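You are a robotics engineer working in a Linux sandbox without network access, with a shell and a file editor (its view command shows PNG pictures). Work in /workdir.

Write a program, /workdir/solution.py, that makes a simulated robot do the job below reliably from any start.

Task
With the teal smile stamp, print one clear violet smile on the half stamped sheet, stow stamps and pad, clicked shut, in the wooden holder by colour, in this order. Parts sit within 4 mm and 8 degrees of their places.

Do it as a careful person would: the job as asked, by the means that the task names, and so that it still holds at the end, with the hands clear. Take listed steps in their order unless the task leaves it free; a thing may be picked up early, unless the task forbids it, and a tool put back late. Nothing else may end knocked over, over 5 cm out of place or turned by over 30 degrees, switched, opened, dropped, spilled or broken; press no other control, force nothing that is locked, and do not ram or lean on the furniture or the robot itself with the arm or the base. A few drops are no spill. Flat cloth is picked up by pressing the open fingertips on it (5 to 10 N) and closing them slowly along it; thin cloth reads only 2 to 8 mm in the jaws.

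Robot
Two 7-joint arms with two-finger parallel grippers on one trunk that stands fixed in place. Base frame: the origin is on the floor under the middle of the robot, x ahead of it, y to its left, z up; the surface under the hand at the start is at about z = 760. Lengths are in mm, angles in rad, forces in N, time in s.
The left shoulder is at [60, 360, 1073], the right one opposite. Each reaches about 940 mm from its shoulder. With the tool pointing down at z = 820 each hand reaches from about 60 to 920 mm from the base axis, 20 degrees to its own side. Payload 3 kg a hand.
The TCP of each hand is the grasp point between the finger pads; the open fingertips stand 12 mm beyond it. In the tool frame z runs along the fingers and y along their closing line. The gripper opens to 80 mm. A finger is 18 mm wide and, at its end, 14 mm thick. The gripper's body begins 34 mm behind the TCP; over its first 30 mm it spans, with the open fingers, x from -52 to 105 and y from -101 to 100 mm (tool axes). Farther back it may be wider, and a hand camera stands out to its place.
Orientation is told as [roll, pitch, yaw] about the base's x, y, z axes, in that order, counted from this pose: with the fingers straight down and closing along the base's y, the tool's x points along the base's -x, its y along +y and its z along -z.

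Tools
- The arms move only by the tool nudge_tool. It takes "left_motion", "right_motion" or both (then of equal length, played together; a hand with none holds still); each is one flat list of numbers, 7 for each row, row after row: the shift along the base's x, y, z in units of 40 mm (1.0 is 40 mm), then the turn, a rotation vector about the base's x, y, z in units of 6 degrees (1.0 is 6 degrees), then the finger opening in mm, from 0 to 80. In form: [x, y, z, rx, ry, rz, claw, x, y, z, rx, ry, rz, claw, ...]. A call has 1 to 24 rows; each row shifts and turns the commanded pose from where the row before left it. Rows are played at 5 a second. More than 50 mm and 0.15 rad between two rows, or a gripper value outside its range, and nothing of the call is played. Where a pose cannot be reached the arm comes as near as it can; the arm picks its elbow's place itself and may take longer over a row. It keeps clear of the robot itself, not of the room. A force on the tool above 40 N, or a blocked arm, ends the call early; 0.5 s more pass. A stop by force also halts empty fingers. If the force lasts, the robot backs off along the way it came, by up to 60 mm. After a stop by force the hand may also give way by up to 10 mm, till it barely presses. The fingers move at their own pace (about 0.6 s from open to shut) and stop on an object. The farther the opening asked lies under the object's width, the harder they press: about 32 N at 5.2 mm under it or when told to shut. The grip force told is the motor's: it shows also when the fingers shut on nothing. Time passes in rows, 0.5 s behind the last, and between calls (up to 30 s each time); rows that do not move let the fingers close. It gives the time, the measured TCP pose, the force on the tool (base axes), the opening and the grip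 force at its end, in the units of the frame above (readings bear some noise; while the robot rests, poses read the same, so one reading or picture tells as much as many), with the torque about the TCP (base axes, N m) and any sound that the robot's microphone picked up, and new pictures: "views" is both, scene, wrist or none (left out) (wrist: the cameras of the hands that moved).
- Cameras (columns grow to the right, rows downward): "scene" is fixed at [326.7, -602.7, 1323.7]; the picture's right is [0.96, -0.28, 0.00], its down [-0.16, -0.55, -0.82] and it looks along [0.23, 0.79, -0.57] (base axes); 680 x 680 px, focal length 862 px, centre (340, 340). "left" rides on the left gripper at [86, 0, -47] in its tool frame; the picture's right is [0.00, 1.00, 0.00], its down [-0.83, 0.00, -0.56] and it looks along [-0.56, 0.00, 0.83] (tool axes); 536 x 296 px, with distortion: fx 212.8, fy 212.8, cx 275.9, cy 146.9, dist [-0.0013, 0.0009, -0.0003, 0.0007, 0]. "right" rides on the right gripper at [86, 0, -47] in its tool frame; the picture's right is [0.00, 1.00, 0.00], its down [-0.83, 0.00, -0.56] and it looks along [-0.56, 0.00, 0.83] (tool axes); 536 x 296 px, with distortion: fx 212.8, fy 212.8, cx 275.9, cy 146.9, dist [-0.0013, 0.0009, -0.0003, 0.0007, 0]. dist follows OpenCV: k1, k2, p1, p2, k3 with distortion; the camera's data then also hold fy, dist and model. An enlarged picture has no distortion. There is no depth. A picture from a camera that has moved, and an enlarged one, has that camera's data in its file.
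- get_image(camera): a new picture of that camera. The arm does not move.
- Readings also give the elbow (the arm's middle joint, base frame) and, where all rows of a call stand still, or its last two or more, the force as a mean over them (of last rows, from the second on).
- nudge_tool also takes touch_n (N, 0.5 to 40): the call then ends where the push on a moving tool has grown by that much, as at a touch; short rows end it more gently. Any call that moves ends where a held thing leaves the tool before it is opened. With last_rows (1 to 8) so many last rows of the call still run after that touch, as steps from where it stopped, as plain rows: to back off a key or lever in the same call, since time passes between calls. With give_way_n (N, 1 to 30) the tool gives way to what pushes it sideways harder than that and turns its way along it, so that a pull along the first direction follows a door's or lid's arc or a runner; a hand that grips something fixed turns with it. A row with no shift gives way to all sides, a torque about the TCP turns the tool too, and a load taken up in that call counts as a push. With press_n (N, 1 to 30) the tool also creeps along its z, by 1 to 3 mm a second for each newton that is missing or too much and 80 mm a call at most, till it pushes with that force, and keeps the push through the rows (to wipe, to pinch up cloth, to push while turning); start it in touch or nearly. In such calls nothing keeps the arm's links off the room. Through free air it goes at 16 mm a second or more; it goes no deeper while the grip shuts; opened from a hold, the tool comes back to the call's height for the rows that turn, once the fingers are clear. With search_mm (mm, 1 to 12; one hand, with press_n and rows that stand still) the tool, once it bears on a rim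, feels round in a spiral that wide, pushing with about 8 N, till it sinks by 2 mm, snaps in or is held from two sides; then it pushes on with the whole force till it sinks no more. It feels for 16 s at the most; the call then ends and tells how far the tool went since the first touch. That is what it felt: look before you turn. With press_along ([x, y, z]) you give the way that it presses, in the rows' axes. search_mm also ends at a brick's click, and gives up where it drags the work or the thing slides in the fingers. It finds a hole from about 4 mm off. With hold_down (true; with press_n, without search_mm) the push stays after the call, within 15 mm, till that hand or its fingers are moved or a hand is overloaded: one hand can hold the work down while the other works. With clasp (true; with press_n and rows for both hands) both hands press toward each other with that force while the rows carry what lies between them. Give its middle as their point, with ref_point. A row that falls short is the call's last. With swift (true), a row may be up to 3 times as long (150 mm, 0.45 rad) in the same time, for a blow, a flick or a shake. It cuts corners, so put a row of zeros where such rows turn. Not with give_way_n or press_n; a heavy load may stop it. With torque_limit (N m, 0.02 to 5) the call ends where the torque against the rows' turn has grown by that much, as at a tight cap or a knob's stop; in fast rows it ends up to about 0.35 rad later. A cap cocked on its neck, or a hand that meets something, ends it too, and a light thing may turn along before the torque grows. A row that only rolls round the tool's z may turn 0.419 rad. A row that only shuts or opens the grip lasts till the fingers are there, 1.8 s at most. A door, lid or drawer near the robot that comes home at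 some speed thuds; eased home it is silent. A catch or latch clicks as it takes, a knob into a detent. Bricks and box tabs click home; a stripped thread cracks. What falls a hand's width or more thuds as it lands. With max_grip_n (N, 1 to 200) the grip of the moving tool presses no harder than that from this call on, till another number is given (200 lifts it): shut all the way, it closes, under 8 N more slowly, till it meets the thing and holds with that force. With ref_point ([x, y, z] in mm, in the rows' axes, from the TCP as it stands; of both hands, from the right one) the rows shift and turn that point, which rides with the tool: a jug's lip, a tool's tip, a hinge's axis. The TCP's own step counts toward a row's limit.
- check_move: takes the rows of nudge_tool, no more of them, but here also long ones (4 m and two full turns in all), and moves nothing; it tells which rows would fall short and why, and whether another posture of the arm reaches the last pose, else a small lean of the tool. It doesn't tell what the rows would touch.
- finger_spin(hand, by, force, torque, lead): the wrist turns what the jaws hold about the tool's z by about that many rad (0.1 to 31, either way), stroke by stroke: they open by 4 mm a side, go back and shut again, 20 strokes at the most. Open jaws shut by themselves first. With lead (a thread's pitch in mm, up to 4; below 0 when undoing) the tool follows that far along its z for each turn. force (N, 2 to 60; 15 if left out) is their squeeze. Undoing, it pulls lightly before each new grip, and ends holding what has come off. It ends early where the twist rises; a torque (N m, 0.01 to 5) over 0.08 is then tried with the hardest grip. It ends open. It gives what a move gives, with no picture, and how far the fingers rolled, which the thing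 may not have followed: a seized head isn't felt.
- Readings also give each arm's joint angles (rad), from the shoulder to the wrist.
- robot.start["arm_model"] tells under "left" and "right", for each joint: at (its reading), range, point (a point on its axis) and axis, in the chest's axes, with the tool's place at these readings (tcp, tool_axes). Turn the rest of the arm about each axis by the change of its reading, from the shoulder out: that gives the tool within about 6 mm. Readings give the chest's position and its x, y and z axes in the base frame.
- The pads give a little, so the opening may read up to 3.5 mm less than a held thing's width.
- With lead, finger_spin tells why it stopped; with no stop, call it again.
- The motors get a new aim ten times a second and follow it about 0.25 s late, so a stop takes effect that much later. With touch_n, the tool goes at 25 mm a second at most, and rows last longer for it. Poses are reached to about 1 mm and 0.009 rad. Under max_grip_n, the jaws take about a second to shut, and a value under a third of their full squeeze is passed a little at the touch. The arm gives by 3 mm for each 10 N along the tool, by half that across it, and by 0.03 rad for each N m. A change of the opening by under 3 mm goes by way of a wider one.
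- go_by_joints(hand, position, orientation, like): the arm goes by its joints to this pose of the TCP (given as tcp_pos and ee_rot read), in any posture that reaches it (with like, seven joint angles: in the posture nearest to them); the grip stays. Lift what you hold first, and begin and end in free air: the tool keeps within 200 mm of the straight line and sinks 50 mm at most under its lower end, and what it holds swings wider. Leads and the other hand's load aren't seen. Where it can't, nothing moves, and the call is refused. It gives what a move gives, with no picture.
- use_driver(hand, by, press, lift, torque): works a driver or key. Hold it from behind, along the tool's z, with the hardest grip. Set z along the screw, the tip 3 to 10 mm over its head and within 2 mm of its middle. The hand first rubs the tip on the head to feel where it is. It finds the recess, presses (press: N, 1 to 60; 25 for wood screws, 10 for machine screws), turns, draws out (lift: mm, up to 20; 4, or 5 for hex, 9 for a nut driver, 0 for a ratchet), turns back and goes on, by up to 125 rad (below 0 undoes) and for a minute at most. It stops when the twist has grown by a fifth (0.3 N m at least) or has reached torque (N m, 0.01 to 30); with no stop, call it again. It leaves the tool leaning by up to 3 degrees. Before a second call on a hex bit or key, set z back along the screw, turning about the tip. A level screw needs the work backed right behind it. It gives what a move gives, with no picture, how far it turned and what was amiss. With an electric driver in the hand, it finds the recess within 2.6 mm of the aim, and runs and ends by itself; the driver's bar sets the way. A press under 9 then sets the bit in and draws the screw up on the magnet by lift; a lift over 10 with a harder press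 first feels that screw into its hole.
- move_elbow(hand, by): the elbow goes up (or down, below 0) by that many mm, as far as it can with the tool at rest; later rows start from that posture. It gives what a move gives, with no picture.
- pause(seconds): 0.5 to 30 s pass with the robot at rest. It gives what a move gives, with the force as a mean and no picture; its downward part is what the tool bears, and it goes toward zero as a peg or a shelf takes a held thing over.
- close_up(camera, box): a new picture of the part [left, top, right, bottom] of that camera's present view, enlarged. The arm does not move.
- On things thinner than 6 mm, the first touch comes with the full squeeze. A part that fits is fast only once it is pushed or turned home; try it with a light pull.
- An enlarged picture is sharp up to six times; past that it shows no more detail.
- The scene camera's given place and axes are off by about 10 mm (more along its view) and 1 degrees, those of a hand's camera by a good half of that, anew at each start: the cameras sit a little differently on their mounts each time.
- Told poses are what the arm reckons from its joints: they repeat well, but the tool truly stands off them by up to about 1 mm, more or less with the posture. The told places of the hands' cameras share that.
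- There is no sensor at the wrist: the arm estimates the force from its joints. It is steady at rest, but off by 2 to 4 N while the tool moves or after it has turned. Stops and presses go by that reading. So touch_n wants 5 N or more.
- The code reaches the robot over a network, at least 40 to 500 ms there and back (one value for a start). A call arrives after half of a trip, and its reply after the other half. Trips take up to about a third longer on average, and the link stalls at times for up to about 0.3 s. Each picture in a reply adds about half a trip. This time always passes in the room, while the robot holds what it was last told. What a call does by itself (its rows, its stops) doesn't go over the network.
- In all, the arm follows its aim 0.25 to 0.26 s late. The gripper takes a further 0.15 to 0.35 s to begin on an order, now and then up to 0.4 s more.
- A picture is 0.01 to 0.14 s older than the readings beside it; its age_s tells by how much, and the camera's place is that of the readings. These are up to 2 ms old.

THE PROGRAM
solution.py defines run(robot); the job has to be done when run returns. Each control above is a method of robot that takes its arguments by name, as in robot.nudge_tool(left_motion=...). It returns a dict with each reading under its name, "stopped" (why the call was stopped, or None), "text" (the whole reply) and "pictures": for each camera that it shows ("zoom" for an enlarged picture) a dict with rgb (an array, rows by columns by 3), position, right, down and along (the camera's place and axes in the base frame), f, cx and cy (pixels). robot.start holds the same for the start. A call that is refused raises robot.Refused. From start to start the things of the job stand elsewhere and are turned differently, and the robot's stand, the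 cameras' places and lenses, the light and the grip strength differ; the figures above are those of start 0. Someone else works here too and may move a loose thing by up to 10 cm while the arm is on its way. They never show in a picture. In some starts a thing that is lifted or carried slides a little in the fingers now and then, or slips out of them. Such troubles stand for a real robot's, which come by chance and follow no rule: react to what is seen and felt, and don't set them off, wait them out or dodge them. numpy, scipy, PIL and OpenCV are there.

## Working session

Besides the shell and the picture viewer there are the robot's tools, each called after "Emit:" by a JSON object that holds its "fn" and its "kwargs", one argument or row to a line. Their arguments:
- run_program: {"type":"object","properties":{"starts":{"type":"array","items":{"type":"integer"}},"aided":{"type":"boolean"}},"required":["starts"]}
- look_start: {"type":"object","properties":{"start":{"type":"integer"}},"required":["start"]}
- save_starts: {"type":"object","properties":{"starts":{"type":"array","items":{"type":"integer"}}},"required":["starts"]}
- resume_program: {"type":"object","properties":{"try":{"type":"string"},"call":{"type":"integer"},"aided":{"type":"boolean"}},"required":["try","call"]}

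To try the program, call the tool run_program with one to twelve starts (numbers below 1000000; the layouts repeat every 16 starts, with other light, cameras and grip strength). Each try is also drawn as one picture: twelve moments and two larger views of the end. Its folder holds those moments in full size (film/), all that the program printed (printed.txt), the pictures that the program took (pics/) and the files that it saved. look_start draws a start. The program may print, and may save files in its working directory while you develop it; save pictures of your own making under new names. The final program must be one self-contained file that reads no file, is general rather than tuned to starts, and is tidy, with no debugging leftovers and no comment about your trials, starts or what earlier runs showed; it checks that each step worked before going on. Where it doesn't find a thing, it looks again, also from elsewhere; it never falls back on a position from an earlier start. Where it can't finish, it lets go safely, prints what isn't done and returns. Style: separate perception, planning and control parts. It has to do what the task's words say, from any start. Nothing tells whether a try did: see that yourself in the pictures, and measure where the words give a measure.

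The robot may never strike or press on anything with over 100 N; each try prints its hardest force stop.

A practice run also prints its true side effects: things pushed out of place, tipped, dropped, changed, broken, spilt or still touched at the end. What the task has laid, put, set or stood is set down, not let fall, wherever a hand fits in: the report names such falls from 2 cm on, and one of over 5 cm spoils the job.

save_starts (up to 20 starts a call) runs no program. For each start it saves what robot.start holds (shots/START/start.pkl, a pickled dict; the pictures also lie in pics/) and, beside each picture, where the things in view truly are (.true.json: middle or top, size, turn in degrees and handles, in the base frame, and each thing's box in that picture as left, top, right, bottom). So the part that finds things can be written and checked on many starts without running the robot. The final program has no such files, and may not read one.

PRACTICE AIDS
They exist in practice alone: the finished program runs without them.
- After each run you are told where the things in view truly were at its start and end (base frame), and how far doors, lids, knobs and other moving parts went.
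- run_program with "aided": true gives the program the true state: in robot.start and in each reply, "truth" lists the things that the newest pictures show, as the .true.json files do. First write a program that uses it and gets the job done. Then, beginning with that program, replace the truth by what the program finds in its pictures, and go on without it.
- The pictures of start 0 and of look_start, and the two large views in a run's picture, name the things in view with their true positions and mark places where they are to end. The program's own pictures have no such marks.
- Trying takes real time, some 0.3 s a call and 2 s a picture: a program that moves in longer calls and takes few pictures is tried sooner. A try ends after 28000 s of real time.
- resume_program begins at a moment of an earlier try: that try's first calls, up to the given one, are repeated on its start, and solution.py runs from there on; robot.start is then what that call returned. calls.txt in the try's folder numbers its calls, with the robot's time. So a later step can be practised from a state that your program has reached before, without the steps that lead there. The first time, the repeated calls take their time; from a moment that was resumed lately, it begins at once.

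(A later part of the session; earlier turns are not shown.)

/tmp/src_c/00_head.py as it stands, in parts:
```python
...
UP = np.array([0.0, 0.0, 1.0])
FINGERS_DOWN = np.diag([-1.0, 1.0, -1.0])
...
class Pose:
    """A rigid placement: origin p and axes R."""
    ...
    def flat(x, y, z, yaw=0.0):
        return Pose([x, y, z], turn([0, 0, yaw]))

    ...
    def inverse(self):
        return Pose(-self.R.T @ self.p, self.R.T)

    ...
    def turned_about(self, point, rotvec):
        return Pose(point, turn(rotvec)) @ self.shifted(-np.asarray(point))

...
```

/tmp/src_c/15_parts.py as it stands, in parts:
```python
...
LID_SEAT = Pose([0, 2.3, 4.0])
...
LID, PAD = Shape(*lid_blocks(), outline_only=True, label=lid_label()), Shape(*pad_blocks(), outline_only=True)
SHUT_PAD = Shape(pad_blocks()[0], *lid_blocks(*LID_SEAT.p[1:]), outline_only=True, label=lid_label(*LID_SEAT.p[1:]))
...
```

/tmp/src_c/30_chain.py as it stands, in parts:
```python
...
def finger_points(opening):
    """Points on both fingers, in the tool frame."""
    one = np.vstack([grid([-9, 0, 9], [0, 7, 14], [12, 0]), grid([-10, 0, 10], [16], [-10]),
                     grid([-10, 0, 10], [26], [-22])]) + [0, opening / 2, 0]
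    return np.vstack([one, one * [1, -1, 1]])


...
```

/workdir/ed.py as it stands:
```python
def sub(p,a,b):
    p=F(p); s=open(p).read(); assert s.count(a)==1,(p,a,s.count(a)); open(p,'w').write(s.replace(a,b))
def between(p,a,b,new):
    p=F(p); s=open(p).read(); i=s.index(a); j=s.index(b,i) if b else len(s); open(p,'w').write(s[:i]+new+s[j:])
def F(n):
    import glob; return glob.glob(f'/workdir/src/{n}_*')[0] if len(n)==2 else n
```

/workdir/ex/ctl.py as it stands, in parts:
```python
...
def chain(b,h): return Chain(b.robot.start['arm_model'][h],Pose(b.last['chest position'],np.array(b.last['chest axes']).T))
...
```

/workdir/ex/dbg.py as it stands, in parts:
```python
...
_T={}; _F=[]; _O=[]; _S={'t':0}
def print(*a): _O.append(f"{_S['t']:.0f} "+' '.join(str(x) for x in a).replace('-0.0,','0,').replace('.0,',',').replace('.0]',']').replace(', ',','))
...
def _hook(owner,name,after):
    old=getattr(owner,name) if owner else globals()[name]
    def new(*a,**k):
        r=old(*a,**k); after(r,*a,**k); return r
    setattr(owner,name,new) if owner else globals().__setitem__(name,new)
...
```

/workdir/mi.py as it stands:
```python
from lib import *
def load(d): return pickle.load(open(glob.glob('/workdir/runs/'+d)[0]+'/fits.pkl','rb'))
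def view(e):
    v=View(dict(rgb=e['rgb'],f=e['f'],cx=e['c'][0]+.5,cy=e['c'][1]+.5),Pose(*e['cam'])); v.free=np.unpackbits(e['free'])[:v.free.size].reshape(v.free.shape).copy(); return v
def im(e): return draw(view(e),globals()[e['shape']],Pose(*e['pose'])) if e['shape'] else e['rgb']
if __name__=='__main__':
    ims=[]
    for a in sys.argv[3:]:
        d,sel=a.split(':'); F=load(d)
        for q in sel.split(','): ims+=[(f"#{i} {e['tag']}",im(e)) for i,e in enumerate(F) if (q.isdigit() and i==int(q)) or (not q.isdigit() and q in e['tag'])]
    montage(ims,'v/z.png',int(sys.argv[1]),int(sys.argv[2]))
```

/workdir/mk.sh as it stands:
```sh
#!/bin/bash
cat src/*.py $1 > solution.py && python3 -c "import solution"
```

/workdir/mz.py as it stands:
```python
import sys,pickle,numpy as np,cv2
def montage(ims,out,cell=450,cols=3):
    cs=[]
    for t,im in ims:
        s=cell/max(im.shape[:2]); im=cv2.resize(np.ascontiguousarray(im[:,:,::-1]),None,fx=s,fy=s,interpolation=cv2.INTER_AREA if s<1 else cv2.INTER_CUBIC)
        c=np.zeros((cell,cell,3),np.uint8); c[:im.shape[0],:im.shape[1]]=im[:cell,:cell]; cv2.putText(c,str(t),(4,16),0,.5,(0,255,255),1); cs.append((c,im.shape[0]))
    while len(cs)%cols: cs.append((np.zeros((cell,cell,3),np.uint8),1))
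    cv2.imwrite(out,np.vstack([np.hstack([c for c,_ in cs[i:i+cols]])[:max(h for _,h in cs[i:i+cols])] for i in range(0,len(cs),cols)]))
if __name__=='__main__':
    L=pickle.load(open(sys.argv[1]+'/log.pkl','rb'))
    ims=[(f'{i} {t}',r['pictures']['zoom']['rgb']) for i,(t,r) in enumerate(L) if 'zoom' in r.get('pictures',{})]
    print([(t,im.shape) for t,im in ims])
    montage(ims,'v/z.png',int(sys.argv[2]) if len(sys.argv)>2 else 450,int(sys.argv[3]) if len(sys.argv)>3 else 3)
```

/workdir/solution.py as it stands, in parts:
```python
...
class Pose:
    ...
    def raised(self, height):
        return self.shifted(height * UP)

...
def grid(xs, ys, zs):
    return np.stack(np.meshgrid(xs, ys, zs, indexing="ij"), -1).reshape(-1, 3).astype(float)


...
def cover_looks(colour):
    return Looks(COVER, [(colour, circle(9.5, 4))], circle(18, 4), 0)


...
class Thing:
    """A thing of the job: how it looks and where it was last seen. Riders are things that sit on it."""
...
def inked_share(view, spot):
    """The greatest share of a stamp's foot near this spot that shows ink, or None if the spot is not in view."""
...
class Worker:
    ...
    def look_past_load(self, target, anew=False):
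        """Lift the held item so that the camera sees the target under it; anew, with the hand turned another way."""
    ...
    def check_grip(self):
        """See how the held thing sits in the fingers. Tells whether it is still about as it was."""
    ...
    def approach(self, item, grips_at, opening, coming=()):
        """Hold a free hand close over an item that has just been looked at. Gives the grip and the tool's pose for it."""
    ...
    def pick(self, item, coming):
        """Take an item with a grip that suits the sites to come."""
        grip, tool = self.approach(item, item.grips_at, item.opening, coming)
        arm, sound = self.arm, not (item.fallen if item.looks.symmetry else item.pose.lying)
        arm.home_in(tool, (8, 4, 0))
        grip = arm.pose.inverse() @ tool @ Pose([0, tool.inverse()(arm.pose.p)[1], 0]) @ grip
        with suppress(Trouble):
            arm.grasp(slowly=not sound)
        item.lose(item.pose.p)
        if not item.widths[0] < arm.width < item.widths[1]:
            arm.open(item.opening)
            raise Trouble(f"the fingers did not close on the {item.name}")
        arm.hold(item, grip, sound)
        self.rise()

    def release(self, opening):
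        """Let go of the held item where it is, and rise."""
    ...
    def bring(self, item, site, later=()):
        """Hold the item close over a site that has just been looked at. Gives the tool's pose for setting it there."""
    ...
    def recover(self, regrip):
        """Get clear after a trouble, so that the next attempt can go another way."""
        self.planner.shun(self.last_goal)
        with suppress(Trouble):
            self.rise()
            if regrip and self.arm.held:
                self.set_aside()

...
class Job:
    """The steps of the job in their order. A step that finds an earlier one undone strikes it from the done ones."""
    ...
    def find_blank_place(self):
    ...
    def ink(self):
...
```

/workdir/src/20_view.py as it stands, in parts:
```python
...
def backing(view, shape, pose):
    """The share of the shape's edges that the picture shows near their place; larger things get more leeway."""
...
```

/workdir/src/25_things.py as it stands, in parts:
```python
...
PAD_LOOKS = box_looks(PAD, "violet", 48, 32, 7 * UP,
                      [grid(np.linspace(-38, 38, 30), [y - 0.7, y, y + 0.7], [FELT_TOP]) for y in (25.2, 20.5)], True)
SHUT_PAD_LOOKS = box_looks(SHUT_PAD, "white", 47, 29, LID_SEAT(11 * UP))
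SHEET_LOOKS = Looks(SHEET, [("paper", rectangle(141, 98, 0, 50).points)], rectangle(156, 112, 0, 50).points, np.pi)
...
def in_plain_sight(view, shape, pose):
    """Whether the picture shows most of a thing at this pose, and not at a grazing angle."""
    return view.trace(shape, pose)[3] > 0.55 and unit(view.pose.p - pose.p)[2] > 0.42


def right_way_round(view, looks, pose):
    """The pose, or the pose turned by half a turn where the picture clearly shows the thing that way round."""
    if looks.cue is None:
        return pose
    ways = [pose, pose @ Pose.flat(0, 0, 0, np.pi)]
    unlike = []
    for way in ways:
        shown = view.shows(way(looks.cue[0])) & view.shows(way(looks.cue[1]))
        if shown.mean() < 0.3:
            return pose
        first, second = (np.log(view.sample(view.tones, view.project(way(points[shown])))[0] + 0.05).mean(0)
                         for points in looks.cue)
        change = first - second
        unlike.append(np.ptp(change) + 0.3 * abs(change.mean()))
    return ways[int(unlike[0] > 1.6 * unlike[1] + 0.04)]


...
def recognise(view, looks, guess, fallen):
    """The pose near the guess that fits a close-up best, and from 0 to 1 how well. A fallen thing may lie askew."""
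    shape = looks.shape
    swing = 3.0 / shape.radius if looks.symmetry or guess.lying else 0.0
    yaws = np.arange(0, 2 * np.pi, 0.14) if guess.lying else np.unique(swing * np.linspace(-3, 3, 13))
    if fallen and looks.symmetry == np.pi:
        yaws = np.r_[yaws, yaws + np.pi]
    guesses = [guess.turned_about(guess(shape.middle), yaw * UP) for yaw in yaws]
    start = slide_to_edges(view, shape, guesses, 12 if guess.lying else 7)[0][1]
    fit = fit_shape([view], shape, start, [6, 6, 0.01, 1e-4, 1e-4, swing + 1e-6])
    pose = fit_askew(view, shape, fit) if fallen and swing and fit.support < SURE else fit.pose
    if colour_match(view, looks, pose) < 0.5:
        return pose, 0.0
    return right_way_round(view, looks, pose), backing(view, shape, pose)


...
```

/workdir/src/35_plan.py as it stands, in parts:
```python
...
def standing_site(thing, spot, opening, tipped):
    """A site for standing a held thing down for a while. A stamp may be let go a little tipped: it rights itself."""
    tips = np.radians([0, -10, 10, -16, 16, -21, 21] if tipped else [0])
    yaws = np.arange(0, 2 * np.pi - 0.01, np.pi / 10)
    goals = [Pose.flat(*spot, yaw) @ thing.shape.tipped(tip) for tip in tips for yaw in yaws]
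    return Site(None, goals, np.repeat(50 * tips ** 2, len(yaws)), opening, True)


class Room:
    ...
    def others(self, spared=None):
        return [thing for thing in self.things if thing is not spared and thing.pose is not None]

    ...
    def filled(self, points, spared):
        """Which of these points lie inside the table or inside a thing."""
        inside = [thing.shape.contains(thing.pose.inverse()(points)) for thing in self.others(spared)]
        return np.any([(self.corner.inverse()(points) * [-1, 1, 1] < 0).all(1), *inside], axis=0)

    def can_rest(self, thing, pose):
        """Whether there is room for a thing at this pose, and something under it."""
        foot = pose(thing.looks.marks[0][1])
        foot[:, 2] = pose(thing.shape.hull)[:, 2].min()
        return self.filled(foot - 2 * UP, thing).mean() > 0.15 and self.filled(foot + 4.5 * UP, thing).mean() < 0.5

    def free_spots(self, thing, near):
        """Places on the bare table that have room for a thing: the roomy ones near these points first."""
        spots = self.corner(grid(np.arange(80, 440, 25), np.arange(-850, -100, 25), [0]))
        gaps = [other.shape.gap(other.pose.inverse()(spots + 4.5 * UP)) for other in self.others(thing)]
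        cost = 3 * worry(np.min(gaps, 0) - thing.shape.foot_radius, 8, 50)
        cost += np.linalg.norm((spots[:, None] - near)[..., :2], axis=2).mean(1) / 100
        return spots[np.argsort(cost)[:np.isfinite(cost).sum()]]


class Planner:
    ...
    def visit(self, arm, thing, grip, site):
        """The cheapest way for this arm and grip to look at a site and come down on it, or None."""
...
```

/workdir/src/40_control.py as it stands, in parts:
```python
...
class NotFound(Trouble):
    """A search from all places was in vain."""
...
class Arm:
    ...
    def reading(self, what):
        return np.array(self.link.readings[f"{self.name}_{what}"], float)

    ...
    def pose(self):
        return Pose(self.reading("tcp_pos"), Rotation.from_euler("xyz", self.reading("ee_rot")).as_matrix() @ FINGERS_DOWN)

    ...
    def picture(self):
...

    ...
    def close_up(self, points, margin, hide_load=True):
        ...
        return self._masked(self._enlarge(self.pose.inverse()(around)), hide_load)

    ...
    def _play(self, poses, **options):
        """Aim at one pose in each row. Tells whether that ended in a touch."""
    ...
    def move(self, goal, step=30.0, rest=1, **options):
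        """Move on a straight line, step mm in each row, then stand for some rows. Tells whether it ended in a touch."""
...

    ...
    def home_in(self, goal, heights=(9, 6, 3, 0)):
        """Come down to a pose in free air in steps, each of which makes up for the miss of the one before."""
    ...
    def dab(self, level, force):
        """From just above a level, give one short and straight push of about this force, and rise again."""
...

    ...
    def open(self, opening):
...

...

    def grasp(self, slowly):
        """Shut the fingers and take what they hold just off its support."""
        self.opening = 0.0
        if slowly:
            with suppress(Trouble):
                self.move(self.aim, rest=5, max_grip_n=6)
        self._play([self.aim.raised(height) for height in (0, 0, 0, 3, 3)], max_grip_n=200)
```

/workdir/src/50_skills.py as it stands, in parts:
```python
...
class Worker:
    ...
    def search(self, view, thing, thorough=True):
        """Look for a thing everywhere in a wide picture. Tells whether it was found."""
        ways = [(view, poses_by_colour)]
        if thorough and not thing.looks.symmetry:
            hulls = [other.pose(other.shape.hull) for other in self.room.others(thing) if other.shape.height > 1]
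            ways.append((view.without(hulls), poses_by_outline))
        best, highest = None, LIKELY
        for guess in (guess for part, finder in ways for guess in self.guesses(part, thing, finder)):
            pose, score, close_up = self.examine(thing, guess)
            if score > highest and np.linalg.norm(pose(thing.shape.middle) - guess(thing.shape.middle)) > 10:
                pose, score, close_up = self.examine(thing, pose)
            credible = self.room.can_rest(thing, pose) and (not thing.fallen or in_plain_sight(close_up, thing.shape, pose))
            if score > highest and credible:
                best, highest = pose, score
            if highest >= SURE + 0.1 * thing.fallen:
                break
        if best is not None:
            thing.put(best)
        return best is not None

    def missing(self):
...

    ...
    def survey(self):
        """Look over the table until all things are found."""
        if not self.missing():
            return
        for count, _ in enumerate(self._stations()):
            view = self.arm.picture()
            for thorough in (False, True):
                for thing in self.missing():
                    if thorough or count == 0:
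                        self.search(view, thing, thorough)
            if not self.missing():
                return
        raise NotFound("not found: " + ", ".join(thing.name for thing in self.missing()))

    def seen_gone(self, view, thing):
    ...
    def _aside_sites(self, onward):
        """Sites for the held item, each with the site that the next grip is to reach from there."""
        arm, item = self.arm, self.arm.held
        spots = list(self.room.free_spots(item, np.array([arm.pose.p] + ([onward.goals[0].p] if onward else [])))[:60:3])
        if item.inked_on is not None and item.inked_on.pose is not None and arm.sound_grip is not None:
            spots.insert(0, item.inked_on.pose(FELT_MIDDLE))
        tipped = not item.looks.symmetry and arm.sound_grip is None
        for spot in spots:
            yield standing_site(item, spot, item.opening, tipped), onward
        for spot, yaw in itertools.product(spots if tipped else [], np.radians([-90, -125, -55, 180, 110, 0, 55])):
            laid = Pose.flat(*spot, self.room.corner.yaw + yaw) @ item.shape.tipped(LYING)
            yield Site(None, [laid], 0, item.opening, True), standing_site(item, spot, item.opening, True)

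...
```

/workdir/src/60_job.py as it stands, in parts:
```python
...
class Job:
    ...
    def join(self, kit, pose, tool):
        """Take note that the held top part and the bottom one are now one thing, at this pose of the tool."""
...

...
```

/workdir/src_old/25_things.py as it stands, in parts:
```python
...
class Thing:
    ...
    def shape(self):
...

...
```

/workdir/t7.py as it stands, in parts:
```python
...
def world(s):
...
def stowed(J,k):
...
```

View /workdir/v/z.png

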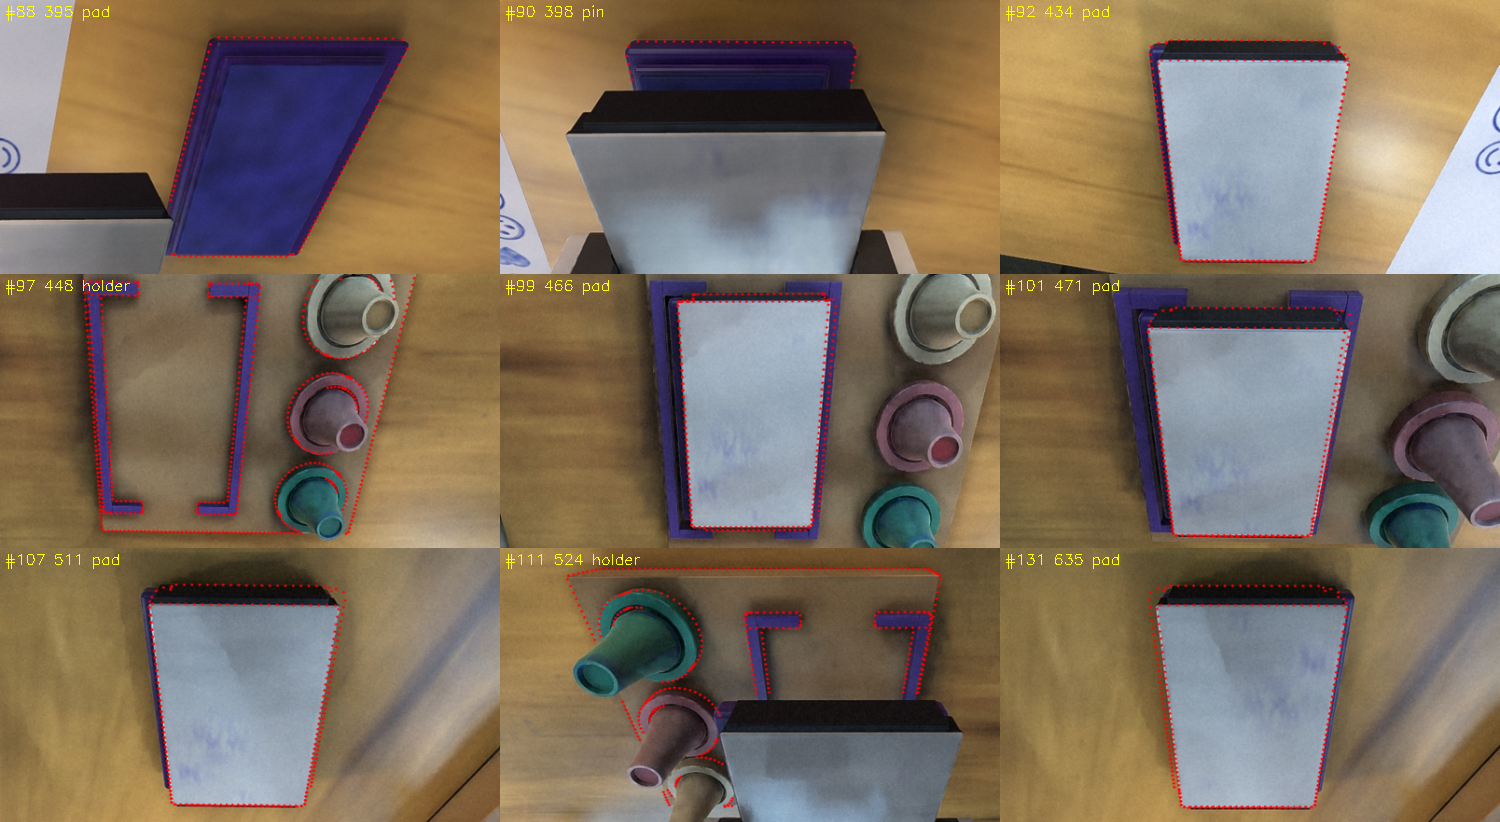

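```bash
cd /workdir && cat lib.py | head -30; cat t7.py | head -40; cat > t40.py <<'E'
from mi import *
rows=[]
for d in sorted(glob.glob('runs/04[0-9]_*')+glob.glob('runs/051_*')):
    try: F=pickle.load(open(d+'/fits.pkl','rb'))
    except Exception: continue
    o=[]
    for i,e in enumerate(F):
        if e['shape']=='SHUT_PAD' and e['name']=='pad' and 'NO' not in e['tag']:
            v=view(e); p=Pose(*e['pose']); q=p.turned_about(p(LID_SEAT.p),np.pi*UP)
            o.append('%s%.2f/%.2f'%('T' if p.p[2]<761 else 'H',backing(v,SHUT_PAD,p),backing(v,SHUT_PAD,q)))
    if o: print(d[5:],*o[:7])
E
python3 t40.py | sed 's/0\././g' | head -40
```

```text
import pickle,json,glob,sys,time
for f in sorted(glob.glob('/workdir/src/*.py')): exec(compile(open(f).read(),f,'exec'))
from mz import montage
SHORT={'teal smile stamp':'Ts','pink wink stamp':'Ps','cream heart stamp':'Cs','cover of the teal stamp':'Tc','cover of the pink stamp':'Pc','cover of the cream stamp':'Cc','violet ink pad':'pad','lid of the violet ink pad':'lid','wooden stamp holder':'hold','half stamped sheet':'sheet'}
STARTS=list(range(16))+list(range(100,116))
def truths(s,cam='*'):
    return {SHORT.get(t['name'],t['name']):t for f in glob.glob(f'/workdir/shots/{s}/pics/000_{cam}.true.json') for t in json.load(open(f))['things']}
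def start(s): return pickle.load(open(f'/workdir/shots/{s}/start.pkl','rb'))
def tpose(T,k): t=T[k]; return Pose.flat(*t['centre'][:2],760,np.radians(t['yaw']-(90 if k in('pad','lid') else 0)))
def draw(view,shape,pose,im=None,col=(255,0,0),k=1):
    im=cv2.resize(view.rgb,None,fx=k,fy=k,interpolation=2) if im is None else im
    for u in view.trace(shape,pose)[1]: cv2.circle(im,tuple(np.round(((u+.5)*k-.5)*16).astype(int).tolist()),12,col,-1,cv2.LINE_AA,4)
    return im
from lib import *
class Fake:
    class Refused(Exception): pass
    def __init__(s,d): s.start=d
KEY={'teal stamp':'Ts','pink stamp':'Ps','cream stamp':'Cs','teal cover':'Tc','pink cover':'Pc','cream cover':'Cc','pad':'pad','lid':'lid','holder':'hold','sheet':'sheet'}
def world(s):
    J=Job(Fake(start(s))); T=truths(s); T['sheet']['yaw']=7
    for t in J.things: t.put(tpose(T,KEY[t.name]))
    J.worker.room.corner=Pose(J.sheet.pose.p+[-180,587,0]); J.spots=J.sheet.pose(np.array([[-105,0,0.]]))
    return J
def lean(grip): return int(round(np.degrees(np.arcsin(-grip.inverse().R[2,0])))),int(grip.inverse().p[0])
def stowed(J,k):
    J.things[:]=[t for t in J.things if t not in(k.top,k.bottom)]+[k.whole]; k.whole.put(J.holder.pose@k.home)
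if __name__=='__main__':
  for s in map(int,sys.argv[2:]):
    J=world(s); P=J.worker.planner; t0=time.time(); out=[]
    for k in J.kits:
        if sys.argv[1]=='all' or k.name=='pad':
            t=k.top; sites=[t.pick_site()]+([J.ink_site(),J.print_site()] if t is J.stamp else [])+[f() for f in k.sites_of_top]
            r=P.choose_grip(t,t.grips,sites,'right')
            if r is None: out.append(t.name+' NONE')
            else:
                arm,g,n=r; V=[P.visit(arm,t,g,x) for x in sites[:n]]
                out.append(f"{t.name[:4]} {arm[0]}{lean(g)} {'' if n==len(sites) else 'RELAY'}{[round(float(v.cost),1) for v in V]}".replace(', ',',')+(str([int(v.goal) for v in V]) if k.name=='pad' else ''))
        stowed(J,k)
    print(s,' | '.join(out),round(time.time()-t0))
041_start1 H.93/.90 H.97/.87
041_start12 H.98/.87 H.96/.85
042_start11 H.98/.98 H.97/.91
042_start14 H.97/.88 H.98/.91
042_start2 H.98/.94 H.96/.95
042_start3 H.98/.90 H.97/.88
042_start4 H.97/.90 H.84/.87
042_start5 H.94/.91 H.96/.84
042_start7 H.97/.88 H.95/.82
044_start3 T.50/.47 T.50/.47 T.53/.32 T1.00/.96 T.98/.85 T.50/.47 T.50/.47
045_start6 T.98/.87 T.98/.92 T.98/.89 H.98/.85 H.97/.88
045_start9 T1.00/.85 H.98/.91 H.96/.88
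046_start208 T.98/.88 H.98/.96 H.94/.85
046_start209 T.99/.89 H.98/.82 H.97/.88
046_start210 T.96/.85 H.97/.86 H.96/.88
046_start211 T.99/.84 H.98/.89 H.96/.86
046_start212 T.99/.91 H.96/.87 H.89/.85
046_start213 T.98/.86 H.97/.92 H.97/.90
046_start214 T.98/.85 H.97/.84 H.96/.88
051_start215 T.99/.84 H.98/.90 H.97/.90
051_start216 T.99/.85 H.98/.85 H.96/.81
051_start219 T.96/.89 H.98/.97 H.94/.84
051_start220 T.98/.85 H.95/.86 H.96/.90
051_start221 T.99/.88 H.92/.98 H.95/.94 T.85/.99 T.87/.97 T.90/.99 T.92/.98
051_start222 T1.00/.84 H.98/.86 H.98/.88
051_start223 T.98/.83 H.96/.91 H.97/.89
```

```bash
cd /workdir && cat > t41.py <<'E'
from t7 import *
from mi import load,view
F=load('051_start218')
e=[e for e in F if e['name']=='held'][-1]; g=Pose(*e['pose'])
print(e['tag'],g.inverse().p,Rotation.from_matrix(g.inverse().R@FINGERS_DOWN).as_euler('xyz',degrees=True))
J=world(218%16); W=J.worker; P=W.planner
for k in J.kits[:3]: stowed(J,k)
lid=J.kits[3].top; lid.pose=None
print('lowest finger',g.inverse()(finger_points(72))[:,2].min())
spots=W.room.free_spots(lid,np.array([[634,-61,800.]])); print(len(spots))
s=standing_site(lid,spots[0],72,False); print(s.goals[0].p, P.visit('right',lid,g,s))
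E
python3 t41.py; grep -n "def finger_points" -A12 src/30_chain.py; grep -n "def tipped" -A6 src/10_solids.py
```

```text
399 held [3.03064473e-01 1.78407201e-14 1.55107894e+01] [-0.14551404 -0.13781362  0.01903589]
lowest finger 3.362230672909039
160
[823.  -4. 760.] None
18:def finger_points(opening):
19-    """Points on both fingers, in the tool frame."""
20-    one = np.vstack([grid([-9, 0, 9], [0, 7, 14], [12, 0]), grid([-10, 0, 10], [16], [-10]),
21-                     grid([-10, 0, 10], [26], [-22])]) + [0, opening / 2, 0]
22-    return np.vstack([one, one * [1, -1, 1]])
23-
24-
25-class Chain:
26-    """Kinematics of one arm for batches of joint angles, with its links as spheres."""
27-
28-    def __init__(self, model, chest):
29-        self.at = np.array(model["at"])
30-        self.range = np.array(model["range"])
137:    def tipped(self, angle):
138-        """The pose in which the thing touches the level 0, tipped by this angle about its y."""
139-        R = turn([0, angle, 0])
140-        return Pose(-(self.hull @ R[2]).min() * UP, R)
141-
142-    def displacement(self, first, second):
143-        """How far any of its points moves between two poses."""
```

```bash
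cd /workdir && cat >> t41.py <<'E'
print(LID.foot_radius,[ (t.name,t.pose.p[:2].round().tolist()) for t in W.room.others()])
for sp in spots[:60:3]:
    s=standing_site(lid,sp,72,False); print(sp[:2].round(),[P.visit(a,lid,g,s) is not None for a in ('right','left')],end=' ')
E
python3 t41.py | tail -2
```

```text
56.969202206104306 [('holder', [694.0, 162.0]), ('pad', [633.0, -59.0]), ('sheet', [673.0, -241.0]), ('teal stamp', [644.0, 120.0]), ('pink stamp', [690.0, 116.0]), ('cream stamp', [736.0, 112.0])]
[823.  -4.] [False, False] [798. -29.] [False, False] [848. -29.] [False, False] [873. -29.] [False, False] [848.  46.] [False, False] [898. -54.] [False, False] [873.  71.] [False, False] [873. -54.] [False, False] [923. -54.] [False, False] [ 923. -104.] [False, False] [898.  71.] [False, False] [923.  21.] [False, False] [ 898. -104.] [False, False] [873. 146.] [False, False] [898. 121.] [False, False] [ 898. -129.] [False, False] [ 923. -229.] [False, False] [848. 121.] [False, False] [923. 146.] [False, False] [898. 196.] [False, False] 
```

```bash
cd /workdir && cp -r src /tmp/src_d && cat > p1.py <<'E'
from ed import *
sub('25','''    if looks.cue is None:
        return pose
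    ways = [pose, pose @ Pose.flat(0, 0, 0, np.pi)]
''','''    if looks.symmetry != np.pi:
        return pose
    ways = [pose, pose.turned_about(pose(looks.marks[0][1].mean(0)), np.pi * pose.R[:, 2])]
    if looks.cue is None:
        kept, flipped = (backing(view, looks.shape, way) for way in ways)
        return ways[int(flipped > kept + 0.05)]
''')
sub('25','''    if fallen and looks.symmetry == np.pi:
        yaws = np.r_[yaws, yaws + np.pi]
''','')
sub('50','''            credible = self.room.can_rest(thing, pose) and (not thing.fallen or in_plain_sight(close_up, thing.shape, pose))
            if score > highest and credible:
''','''            unmistakable = (thing.looks.symmetry and not thing.fallen) or in_plain_sight(close_up, thing.shape, pose)
            if score > highest and unmistakable and self.room.can_rest(thing, pose):
''')
sub('50','''        raise NotFound("not found: " + ", ".join(thing.name for thing in self.missing()))
''','''        missing = self.missing()
        for thing, other in itertools.product(missing, self.room.others()):
            if thing.looks.marks[0][0] == other.looks.marks[0][0] and not other.looks.symmetry:
                other.pose = None  # It may have been mistaken for its look-alike.
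        raise NotFound("not found: " + ", ".join(thing.name for thing in missing))
''')
sub('35','''        return self.filled(foot - 2 * UP, thing).mean() > 0.15 and self.filled(foot + 4.5 * UP, thing).mean() < 0.5

    def free_spots(self, thing, near):
        """Places on the bare table that have room for a thing: the roomy ones near these points first."""
''','''        body = foot + max(4.5, thing.shape.foot_radius / 6) * UP
        return self.filled(foot - 2 * UP, thing).mean() > 0.15 and self.filled(body, thing).mean() < 0.5

    def free_spots(self, thing, near, shoulder):
        """Places on the bare table that have room for a thing: first the roomy ones near these points, in easy reach."""
''')
sub('35','''        return spots[np.argsort(cost)[''','''        cost += np.maximum(np.linalg.norm((spots - shoulder)[:, :2], axis=1) - 700, 0) / 25
        return spots[np.argsort(cost)[''')
sub('50','''        spots = list(self.room.free_spots(item, np.array([arm.pose.p] + ([onward.goals[0].p] if onward else [])))[:60:3])
''','''        near = np.array([arm.pose.p] + ([onward.goals[0].p] if onward else []))
        spots = list(self.room.free_spots(item, near, arm.chain.shoulder)[:90:3])
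''')
E
PYTHONPATH=. python3 p1.py && python3 -c "
from lib import *
print(SHUT_PAD_LOOKS.marks[0][1].mean(0),SHEET_LOOKS.marks[0][1].mean(0),PAD_LOOKS.marks[0][1].mean(0))"; sed -i 's/800.\]\]))/800.]]),W.arms["right"].chain.shoulder)/' t41.py; python3 t41.py | tail -1; cat ex/e25.py; cat t32.py
```

```text
[ 0.   2.3 15. ] [3.55271368e-15 0.00000000e+00 0.00000000e+00] [0. 0. 7.]
[ 673. -454.] [True, False] [ 623. -454.] [True, False] [ 598. -454.] [True, False] [ 598. -479.] [True, False] [ 573. -479.] [True, False] [ 723. -479.] [True, False] [ 723. -429.] [True, False] [ 598. -504.] [True, False] [ 698. -504.] [True, False] [ 748. -504.] [True, False] [ 773. -454.] [True, False] [ 623. -429.] [True, False] [ 773. -504.] [True, False] [773.  -4.] [True, False] [ 748. -404.] [True, False] [ 773. -404.] [True, False] [ 823. -429.] [True, False] [ 798. -404.] [True, False] [823.  -4.] [False, False] [ 823. -404.] [True, False] 
def _sheet():
    t=_T['sheet']; c=np.array(t['own_corners'],float); a=(c[2]+c[3]-c[0]-c[1]); b=c[0]+c[3]-c[1]-c[2]; a=a*297+np.array([b[1],-b[0],0])*210; return Pose.flat(*c.mean(0)[:2],760,np.arctan2(a[1],a[0]))
def _dab(self,level,force,hold):
    touching = self.aim.raised(level - self.pose.p[2]); p0=self.pose
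    way, tip = -UP - self._outward /3, 0.001 * np.cross(UP, self._outward)
    P=lambda r:[Pose(touching.p + depth * way, turn(depth * tip) @ touching.R) for depth in self.GIVE_PER_NEWTON * force * np.array(r)]
    if hold>5:
        self._play(P([0,.5]+[1]*hold)); print('   at',np.round(self.pose.p-p0.at_height(level).p,1),np.round(np.degrees(turn_between(p0.R,self.pose.R)),1),self.reading('ft_force'))
        self._play(P([.4,-.3])+[touching.raised(12)])
    else: self._play(P([0,.5]+[1]*hold+[.4,-.3])+[touching.raised(12)])
def _corner(stamp):
    R=FINGERS_DOWN@turn([.07,-.07,0]); return [(0,Pose(STAMP.height*UP-R@[8.5,-8.3,12.3],R).inverse())]
MODES=[('flat',14,9),('corner',14,9)]
def _run(robot):
    job=Job(robot); w=job.worker; job.find_blank_place(); st=job.stamp; st.grips=st.grips[:3]
    v=w.planner.visit; w.planner.visit=lambda a,*k: v(a,*k) if a=='right' else None
    g=np.random.default_rng(); k0=g.integers(len(MODES))
    for k,xy in enumerate(grid([-122,-90],np.linspace(-60,60,3),[0])):
        mode=MODES[(k+k0)%len(MODES)]; xy=xy+[g.uniform(-3,3),g.uniform(-10,10),0]
        try:
            job.spots=_sheet()([xy]); job.ink()
            tool,_=w.bring(st,job.print_site); arm=w.arm; arm.home_in(tool.raised(2),(10,6,3,0)); w.release(st.opening)
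            _,tool=w.approach(st,*((pushing_grips,0) if mode[0]=='flat' else (_corner,16))); p=st.pose.p.copy(); S=_sheet()
            arm.home_in(tool.raised(2.5),(8,5,2.5,0)); _dab(arm,tool.p[2],mode[2],mode[1])
            w.pick(st,[job.ink_site])
            _keep('test',arm.close_up(p[None],30)); _F[-1].update(mode=mode,spot=p,out=arm._outward,reach=np.linalg.norm((p-arm.chain.shoulder)[:2]))
            print('   moved',mode,np.round(_sheet()(xy)-S(xy),1))
        except NotFound: break
        except Trouble as e: print(e); w.recover(False)
        if _S['t']>620: break
from mi import *
ims=[]
for d in sys.argv[1:]:
  for dd in sorted(glob.glob('runs/'+d)):
    F=pickle.load(open(dd+'/fits.pkl','rb'))
    for i,e in enumerate(F):
        if 'smile' in e['tag']:
            spot=[x for x in F[:i] if x['name']=='teal stamp'][-1]['pose'][0]; v=view(e)
            st=np.arange(-15,15,.1); cells=level_grid(Pose(spot),-st,-st)
            im_=v.sample(v.rgb,v.project(cells),cv2.INTER_CUBIC); im_=np.clip(im_*(200/np.median(im_)),0,255).astype(np.uint8)
            y=v.pose.R[:,0]; cv2.line(im_,(270,270),(int(270-25*y[1]),int(270-25*y[0])),(255,0,0),2)
            ims.append((dd.split('start')[1]+' %.2f'%(inked_share(v,spot) or 0),im_))
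montage(ims,'v/z.png',int(os.environ.get('W',300)) if (os:=__import__('os')) else 0,int(os.environ.get('N',5)))
```

```bash
cd /workdir && cat > p2.py <<'E'
from ed import *
between('40','    def grasp(self, slowly):','max_grip_n=200)\n','''    def grasp(self, gently):
        """Shut the fingers and take what they hold just off its support; gently, they squeeze only after that."""
        self.opening = 0.0
        if gently:
            with suppress(Trouble):
                self.move(self.aim, rest=7, max_grip_n=4)
            self.move(self.aim.raised(3), 1.5, rest=2)
        self._play([self.aim.raised(height) for height in (0, 0, 0, 3, 3)], ''')
sub('50','arm.grasp(slowly=not sound)','arm.grasp(gently=not sound or item.inked_on is not None)')
E
cat ed.py; PYTHONPATH=. python3 p2.py; tail -12 src/40_control.py
cat > ex/e26.py <<'E'
def _sheet():
    t=_T['sheet']; c=np.array(t['own_corners'],float); a=(c[2]+c[3]-c[0]-c[1]); b=c[0]+c[3]-c[1]-c[2]; a=a*297+np.array([b[1],-b[0],0])*210; return Pose.flat(*c.mean(0)[:2],760,np.arctan2(a[1],a[0]))
_G={}
_hook(Planner,'choose_grip',lambda r,s,t,*a,**k: _G.update(g=r and (r[0][0],int(round(np.degrees(np.arcsin(-r[1].inverse().R[2,0])))))))
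def _mv(r,s,*a,**k):
    if k.get('max_grip_n'): _G.update(f=(s.reading('ft_force').round(1).tolist(),s.width,float(s.reading('gripper_force'))))
_hook(Arm,'move',_mv)
def _run(robot):
    job=Job(robot); w=job.worker; job.find_blank_place(); st=job.stamp; ALL=st.grips
    g=np.random.default_rng()
    for k,xy in enumerate(grid([-122,-90],np.linspace(-60,60,3),[0])):
        xy=xy+[g.uniform(-3,3),g.uniform(-10,10),0]
        try:
            job.spots=_sheet()([xy]); st.grips=ALL; job.ink()
            tool,_=w.bring(st,job.print_site); w.arm.home_in(tool.raised(2),(10,6,3,0)); w.release(st.opening)
            _,tool=w.approach(st,pushing_grips,0); p=st.pose.p.copy(); S=_sheet(); arm=w.arm
            arm.home_in(tool.raised(2.5),(8,5,2.5,0)); arm.dab(tool.p[2],9); arm.picture(); S1=_sheet()
            st.grips=[[ALL[6]],[ALL[7]],ALL[:1],ALL[3:5],ALL[5:6],ALL[1:3]][k]
            w.pick(st,[job.ink_site]); mode=_G['g']
            for a in range(2):
                if a: w.look_past_load(Thing('p',cover_looks('violet'),Pose(p)))
                v=w.arm.close_up(p[None],30); sh=inked_share.__closure__ and inked_share(v,p)
                if sh is not None: break
            _F[-1].update(mode=mode,spot=p)
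            print('M',mode,np.round(S1(xy)-S(xy),1)[:2],np.round(_sheet()(xy)-S1(xy),1)[:2],_G['f'],w.arm.width); w.check_grip()
        except NotFound: break
        except Trouble as e: print(e); w.recover(False)
        if _S['t']>700: break
E
./mk.sh "ex/dbg.py ex/e26.py"; grep -n "_run" solution.py
```

```text
def sub(p,a,b):
    p=F(p); s=open(p).read(); assert s.count(a)==1,(p,a,s.count(a)); open(p,'w').write(s.replace(a,b))
def between(p,a,b,new):
    p=F(p); s=open(p).read(); i=s.index(a); j=s.index(b,i) if b else len(s); open(p,'w').write(s[:i]+new+s[j:])
def F(n):
    import glob; return glob.glob(f'/workdir/src/{n}_*')[0] if len(n)==2 else n
        self.opening = 0.0
        self.move(self.aim, rest=3)
        self.hold(item, self.pose.inverse() @ place)

    def grasp(self, gently):
        """Shut the fingers and take what they hold just off its support; gently, they squeeze only after that."""
        self.opening = 0.0
        if gently:
            with suppress(Trouble):
                self.move(self.aim, rest=7, max_grip_n=4)
            self.move(self.aim.raised(3), 1.5, rest=2)
        self._play([self.aim.raised(height) for height in (0, 0, 0, 3, 3)], max_grip_n=200)
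2172:_run=run
2175:    try: _run(robot)
2188:def _run(robot):
```

Emit:
{"fn": "run_program", "kwargs": {
  "starts": [215,219,11,1],
  "aided": true
}}

```text
start 215: the program ran to its end; ended at 470 s after 397 calls; force stops 1, the hardest at 40 N; side effects: teal stamp is still touched; picture: runs/054_start215/film.png
truly, at the start (base frame, mm): teal smile stamp middle [754.0, -72.0, 780.0], turned -86.0 degrees; half stamped sheet middle [673.0, -341.0, 760.0], its own corners [[513.0, -255.0, 760.0], [539.0, -464.0, 760.0], [834.0, -427.0, 760.0], [808.0, -219.0, 761.0]], 100% lying open; wooden stamp holder middle [717.0, 141.0, 774.0], turned 128.0 degrees; violet ink pad middle [607.0, -150.0, 766.0], turned -95.0 degrees; cover of the teal stamp middle [544.0, -67.0, 763.0], turned 114.0 degrees; cover of the pink stamp middle [558.0, 126.0, 763.0], turned 139.0 degrees; cover of the cream stamp middle [545.0, 17.0, 763.0], turned -161.0 degrees; lid of the violet ink pad middle [812.0, -150.0, 766.0], turned -103.0 degrees; pink wink stamp middle [696.0, -58.0, 780.0], turned 9.0 degrees; cream heart stamp middle [848.0, -41.0, 780.0], turned -140.0 degrees
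truly, at the end (base frame, mm): teal smile stamp middle [573.0, -296.0, 840.0], turned -103.0 degrees; half stamped sheet middle [673.0, -342.0, 760.0], its own corners [[512.0, -258.0, 760.0], [540.0, -466.0, 760.0], [834.0, -427.0, 760.0], [807.0, -219.0, 761.0]], 100% lying open; wooden stamp holder middle [717.0, 141.0, 774.0], turned 128.0 degrees; violet ink pad middle [606.0, -150.0, 766.0], turned -95.0 degrees; cover of the teal stamp middle [544.0, -67.0, 763.0], turned 114.0 degrees; cover of the pink stamp middle [558.0, 126.0, 763.0], turned 139.0 degrees; cover of the cream stamp middle [545.0, 17.0, 763.0], turned -161.0 degrees; lid of the violet ink pad middle [812.0, -150.0, 766.0], turned -103.0 degrees; pink wink stamp middle [696.0, -58.0, 780.0], turned 9.0 degrees; cream heart stamp middle [848.0, -41.0, 780.0], turned -140.0 degrees
116 inked 0.41 | 116 M ('r',32) [0. 0.] [0. 0.] ([0.3,-0.2,0.1],16.8,2.4) 15.6 | 189 inked None | 190 inked 0.39 | 190 M ('r',-40) [0. 0.] [0. 0.] ([0.1,0.2,0.3],17.1,4.2) 15.9 | 257 inked 0.39 | 257 M ('r',0) [0. 0.] [0. 0.] ([0.4,-0.4,-0.6],18.6,6.7) 18.0 | 320 !! STOP nudge_tool stopped in row 3 (right hand): the held thing left the tool; the commanded pose is now the measured one | 327 inked 0.38 | 327 M ('r',-22) [0. 0.] [0. 0.] ([0.4,-0.4,-0.6],18.6,6.7) 18.0 | 373 !! STOP nudge_tool stopped in row 3 (right hand): the force on the tool passed its limit at 40 N (the readings are from after the stop); the comma | 374 the right arm was stopped: stopped in row 3 (right hand): the force on the tool passed its limit at 40 N (the readings are from after the stop); t | 469 inked 0.41 | 469 M ('r',12) [0. 0.] [-0.2  0.1] ([-0.8,0.6,1.4],18.9,4.7) 17.7 | 469 cpu 20

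start 219: the program ran to its end; ended at 561 s after 407 calls; force stops 0; side effects: teal stamp is still touched; picture: runs/054_start219/film.png
truly, at the start (base frame, mm): teal smile stamp middle [751.0, -72.0, 780.0], turned 130.0 degrees; half stamped sheet middle [673.0, -341.0, 760.0], its own corners [[513.0, -255.0, 760.0], [539.0, -464.0, 760.0], [834.0, -427.0, 760.0], [808.0, -219.0, 761.0]], 100% lying open; wooden stamp holder middle [781.0, 81.0, 774.0], turned 90.0 degrees; violet ink pad middle [571.0, -167.0, 766.0], turned -136.0 degrees; cover of the teal stamp middle [586.0, -60.0, 763.0], turned -38.0 degrees; cover of the pink stamp middle [550.0, 147.0, 763.0], turned 96.0 degrees; cover of the cream stamp middle [585.0, 19.0, 763.0], turned -99.0 degrees; lid of the violet ink pad middle [745.0, -166.0, 766.0], turned 70.0 degrees; pink wink stamp middle [665.0, -85.0, 780.0], turned 13.0 degrees; cream heart stamp middle [875.0, -75.0, 780.0], turned -78.0 degrees
truly, at the end (base frame, mm): teal smile stamp middle [580.0, -269.0, 840.0], turned -28.0 degrees; half stamped sheet middle [667.0, -329.0, 760.0], its own corners [[528.0, -213.0, 760.0], [511.0, -422.0, 760.0], [807.0, -446.0, 760.0], [824.0, -237.0, 761.0]], 100% lying open; wooden stamp holder middle [781.0, 81.0, 774.0], turned 90.0 degrees; violet ink pad middle [572.0, -161.0, 766.0], turned -133.0 degrees; cover of the teal stamp middle [586.0, -60.0, 763.0], turned -38.0 degrees; cover of the pink stamp middle [550.0, 147.0, 763.0], turned 96.0 degrees; cover of the cream stamp middle [585.0, 19.0, 763.0], turned -99.0 degrees; lid of the violet ink pad middle [745.0, -166.0, 766.0], turned 70.0 degrees; pink wink stamp middle [665.0, -85.0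, 780.0], turned 13.0 degrees; cream heart stamp middle [875.0, -75.0, 780.0], turned -78.0 degrees
153 inked 0.41 | 153 M ('r',32) [0. 0.] [0. 0.] ([-0.2,-0.6,0.5],16.5,5.7) 15.4 | 239 inked None | 241 inked 0.92 | 241 M ('r',-40) [0. 0.] [-5.6 37.1] ([0.1,-0.8,0.6],16.5,5.7) 15.4 | 323 inked 0.5 | 323 M ('r',0) [0. 0.] [0. 0.] ([0.2,-0.1,-0.3],19.1,4.3) 17.6 | 402 inked 0.37 | 402 M ('r',-22) [0. 0.] [0. 0.] ([0.5,0.6,-0.9],18.9,6.2) 17.6 | 482 inked 0.41 | 482 M ('r',-32) [0. 0.] [0. 0.] ([-0.3,1.2,0.5],18.7,7.6) 17.6 | 559 inked 0.39 | 559 M ('r',12) [0. 0.] [0. 0.] ([0,0.2,0],18.9,5.4) 17.6 | 559 cpu 23

start 11: the program ran to its end; ended at 485 s after 402 calls; force stops 0; side effects: teal stamp is still touched; picture: runs/054_start11/film.png
truly, at the start (base frame, mm): teal smile stamp middle [751.0, -72.0, 780.0], turned 130.0 degrees; half stamped sheet middle [673.0, -341.0, 760.0], its own corners [[513.0, -255.0, 760.0], [539.0, -464.0, 760.0], [834.0, -427.0, 760.0], [808.0, -219.0, 761.0]], 100% lying open; wooden stamp holder middle [781.0, 81.0, 774.0], turned 90.0 degrees; violet ink pad middle [571.0, -167.0, 766.0], turned -136.0 degrees; cover of the teal stamp middle [586.0, -60.0, 763.0], turned -38.0 degrees; cover of the pink stamp middle [550.0, 147.0, 763.0], turned 96.0 degrees; cover of the cream stamp middle [585.0, 19.0, 763.0], turned -99.0 degrees; lid of the violet ink pad middle [745.0, -166.0, 766.0], turned 70.0 degrees; pink wink stamp middle [665.0, -85.0, 780.0], turned 13.0 degrees; cream heart stamp middle [875.0, -75.0, 780.0], turned -78.0 degrees
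truly, at the end (base frame, mm): teal smile stamp middle [577.0, -287.0, 840.0], turned 104.0 degrees; half stamped sheet middle [673.0, -341.0, 760.0], its own corners [[513.0, -255.0, 760.0], [539.0, -464.0, 760.0], [834.0, -427.0, 760.0], [808.0, -219.0, 761.0]], 100% lying open; wooden stamp holder middle [781.0, 81.0, 774.0], turned 90.0 degrees; violet ink pad middle [570.0, -167.0, 766.0], turned -136.0 degrees; cover of the teal stamp middle [586.0, -60.0, 763.0], turned -38.0 degrees; cover of the pink stamp middle [550.0, 147.0, 763.0], turned 96.0 degrees; cover of the cream stamp middle [585.0, 19.0, 763.0], turned -99.0 degrees; lid of the violet ink pad middle [745.0, -166.0, 766.0], turned 70.0 degrees; pink wink stamp middle [665.0, -85.0, 780.0], turned 13.0 degrees; cream heart stamp middle [875.0, -75.0, 780.0], turned -78.0 degrees
49 SLID #20 True ([-0.5,0.1,5.7],[0,0,0]) | 123 inked 0.4 | 123 M ('r',32) [0. 0.] [0. 0.] ([1.2,-0.5,-1.8],16.5,3.2) 15.5 | 145 SLID #41 False ([-0.6,-0.1,3],[0,-4,0]) | 201 inked None | 202 inked 0.38 | 202 M ('r',-40) [0. 0.] [0. 0.] ([0.3,0.6,-1.4],16.8,3.8) 15.8 | 206 SLID #55 False ([0.2,0.2,0.8],[1,-2,0]) | 272 inked 0.39 | 272 M ('r',0) [0. 0.] [0. 0.] ([1.2,-1.6,-0.9],19,5.8) 18.2 | 346 inked 0.37 | 346 M ('r',-22) [0. 0.] [0. 0.] ([-1,-1.7,-0.4],19,3.4) 18.2 | 415 inked None | 416 inked 0.39 | 416 M ('r',-32) [0. 0.] [0. 0.] ([-0.4,1.7,-0.8],19,2.9) 18.1 | 485 inked 0.39 | 485 M ('r',12) [0. 0.] [0. 0.] ([0.4,-0.5,-0.6],18.9,4.8) 18.1 | 485 cpu 34

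start 1: the program ran to its end; ended at 463 s after 393 calls; force stops 0; side effects: teal stamp is still touched; picture: runs/054_start1/film.png
truly, at the start (base frame, mm): teal smile stamp middle [789.0, -122.0, 780.0], turned -82.0 degrees; half stamped sheet middle [723.0, -391.0, 760.0], its own corners [[563.0, -305.0, 760.0], [589.0, -514.0, 760.0], [884.0, -477.0, 760.0], [858.0, -269.0, 761.0]], 100% lying open; wooden stamp holder middle [762.0, 31.0, 774.0], turned -88.0 degrees; violet ink pad middle [658.0, -233.0, 766.0], turned -78.0 degrees; cover of the teal stamp middle [657.0, -111.0, 763.0], turned -172.0 degrees; cover of the pink stamp middle [630.0, -20.0, 763.0], turned 22.0 degrees; cover of the cream stamp middle [596.0, -127.0, 763.0], turned 77.0 degrees; lid of the violet ink pad middle [798.0, -207.0, 766.0], turned -108.0 degrees; pink wink stamp middle [705.0, -128.0, 780.0], turned 40.0 degrees; cream heart stamp middle [889.0, -113.0, 780.0], turned 9.0 degrees
truly, at the end (base frame, mm): teal smile stamp middle [630.0, -345.0, 840.0], turned -114.0 degrees; half stamped sheet middle [723.0, -391.0, 760.0], its own corners [[563.0, -305.0, 760.0], [589.0, -514.0, 760.0], [884.0, -477.0, 760.0], [858.0, -269.0, 761.0]], 100% lying open; wooden stamp holder middle [762.0, 31.0, 774.0], turned -88.0 degrees; violet ink pad middle [658.0, -232.0, 766.0], turned -78.0 degrees; cover of the teal stamp middle [657.0, -111.0, 763.0], turned -172.0 degrees; cover of the pink stamp middle [630.0, -20.0, 763.0], turned 22.0 degrees; cover of the cream stamp middle [596.0, -127.0, 763.0], turned 77.0 degrees; lid of the violet ink pad middle [798.0, -207.0, 766.0], turned -108.0 degrees; pink wink stamp middle [705.0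, -128.0, 780.0], turned 40.0 degrees; cream heart stamp middle [889.0, -113.0, 780.0], turned 9.0 degrees
109 inked 0.4 | 109 M ('r',32) [0. 0.] [0. 0.] ([-1.5,-0.7,-0.2],17,5.0) 16.1 | 180 inked None | 182 inked 0.39 | 182 M ('r',-40) [0. 0.] [0. 0.] ([-0.5,-0.9,-1.1],17.3,5.1) 16.1 | 247 inked 0.39 | 247 M ('r',0) [0. 0.] [0. 0.] ([-1.5,-0.7,-0.1],19,6.3) 18.2 | 319 inked 0.38 | 319 M ('r',-22) [0. 0.] [0. 0.] ([0.4,0.3,-0.7],19.7,2.7) 18.2 | 324 SLID #81 False None | 393 inked None | 395 inked 0.39 | 395 M ('r',-32) [0. 0.] [0. 0.] ([0.2,-1.3,-0.2],19.2,4.4) 18.0 | 462 inked 0.38 | 462 M ('r',12) [0. 0.] [0. 0.] ([-1.2,-0.6,-0.7],19.2,4.3) 18.0 | 462 cpu 33
```

```bash
cd /workdir && awk '$1>195 && $1<243' runs/054_start219/out.txt | cut -c1-160; awk '$1>355 && $1<376' runs/054_start215/out.txt | cut -c1-160; awk '/ 36[5-9]\.| 37[0-4]\./' runs/054_start215/calls.txt | cut -c1-200 | head -12
```

```text
200    #47 see teal stamp [551.7,-352.7,760] [0,0,168.8] d 1.4 sc 1.00 col 1.00 ([551,-353,780],-40,0)
212    grip teal stamp ('right',-40,[6,0,38],2)
219    #51 see teal stamp [550.7,-352.4,760] [0,0,168.8] d 1.0 sc 0.98 col 0.93 ([550,-353,780],-40,0)
239 inked None
241 inked 0.92
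241 M ('r',-40) [0. 0.] [-5.6 37.1] ([0.1,-0.8,0.6],16.5,5.7) 15.4
360    released
360    grip teal stamp ('right',0,[0,0,52],1)
364    #93 see teal stamp [583.3,-357.9,760] [0,0,-0.5] d 0.8 sc 0.97 col 0.90 ([583,-357,780],-108,0)
373 !! STOP nudge_tool stopped in row 3 (right hand): the force on the tool passed its limit at 40 N (the readings are from after the stop); the commanded pose 
374 the right arm was stopped: stopped in row 3 (right hand): the force on the tool passed its limit at 40 N (the readings are from after the stop); the command
313 365.1 s nudge_tool
314 366.4 s nudge_tool
315 366.6 s get_image
316 368.3 s nudge_tool
317 369.4 s nudge_tool
318 370.4 s nudge_tool
319 371.5 s nudge_tool
320 372.6 s nudge_tool
321 373.9 s pause
```

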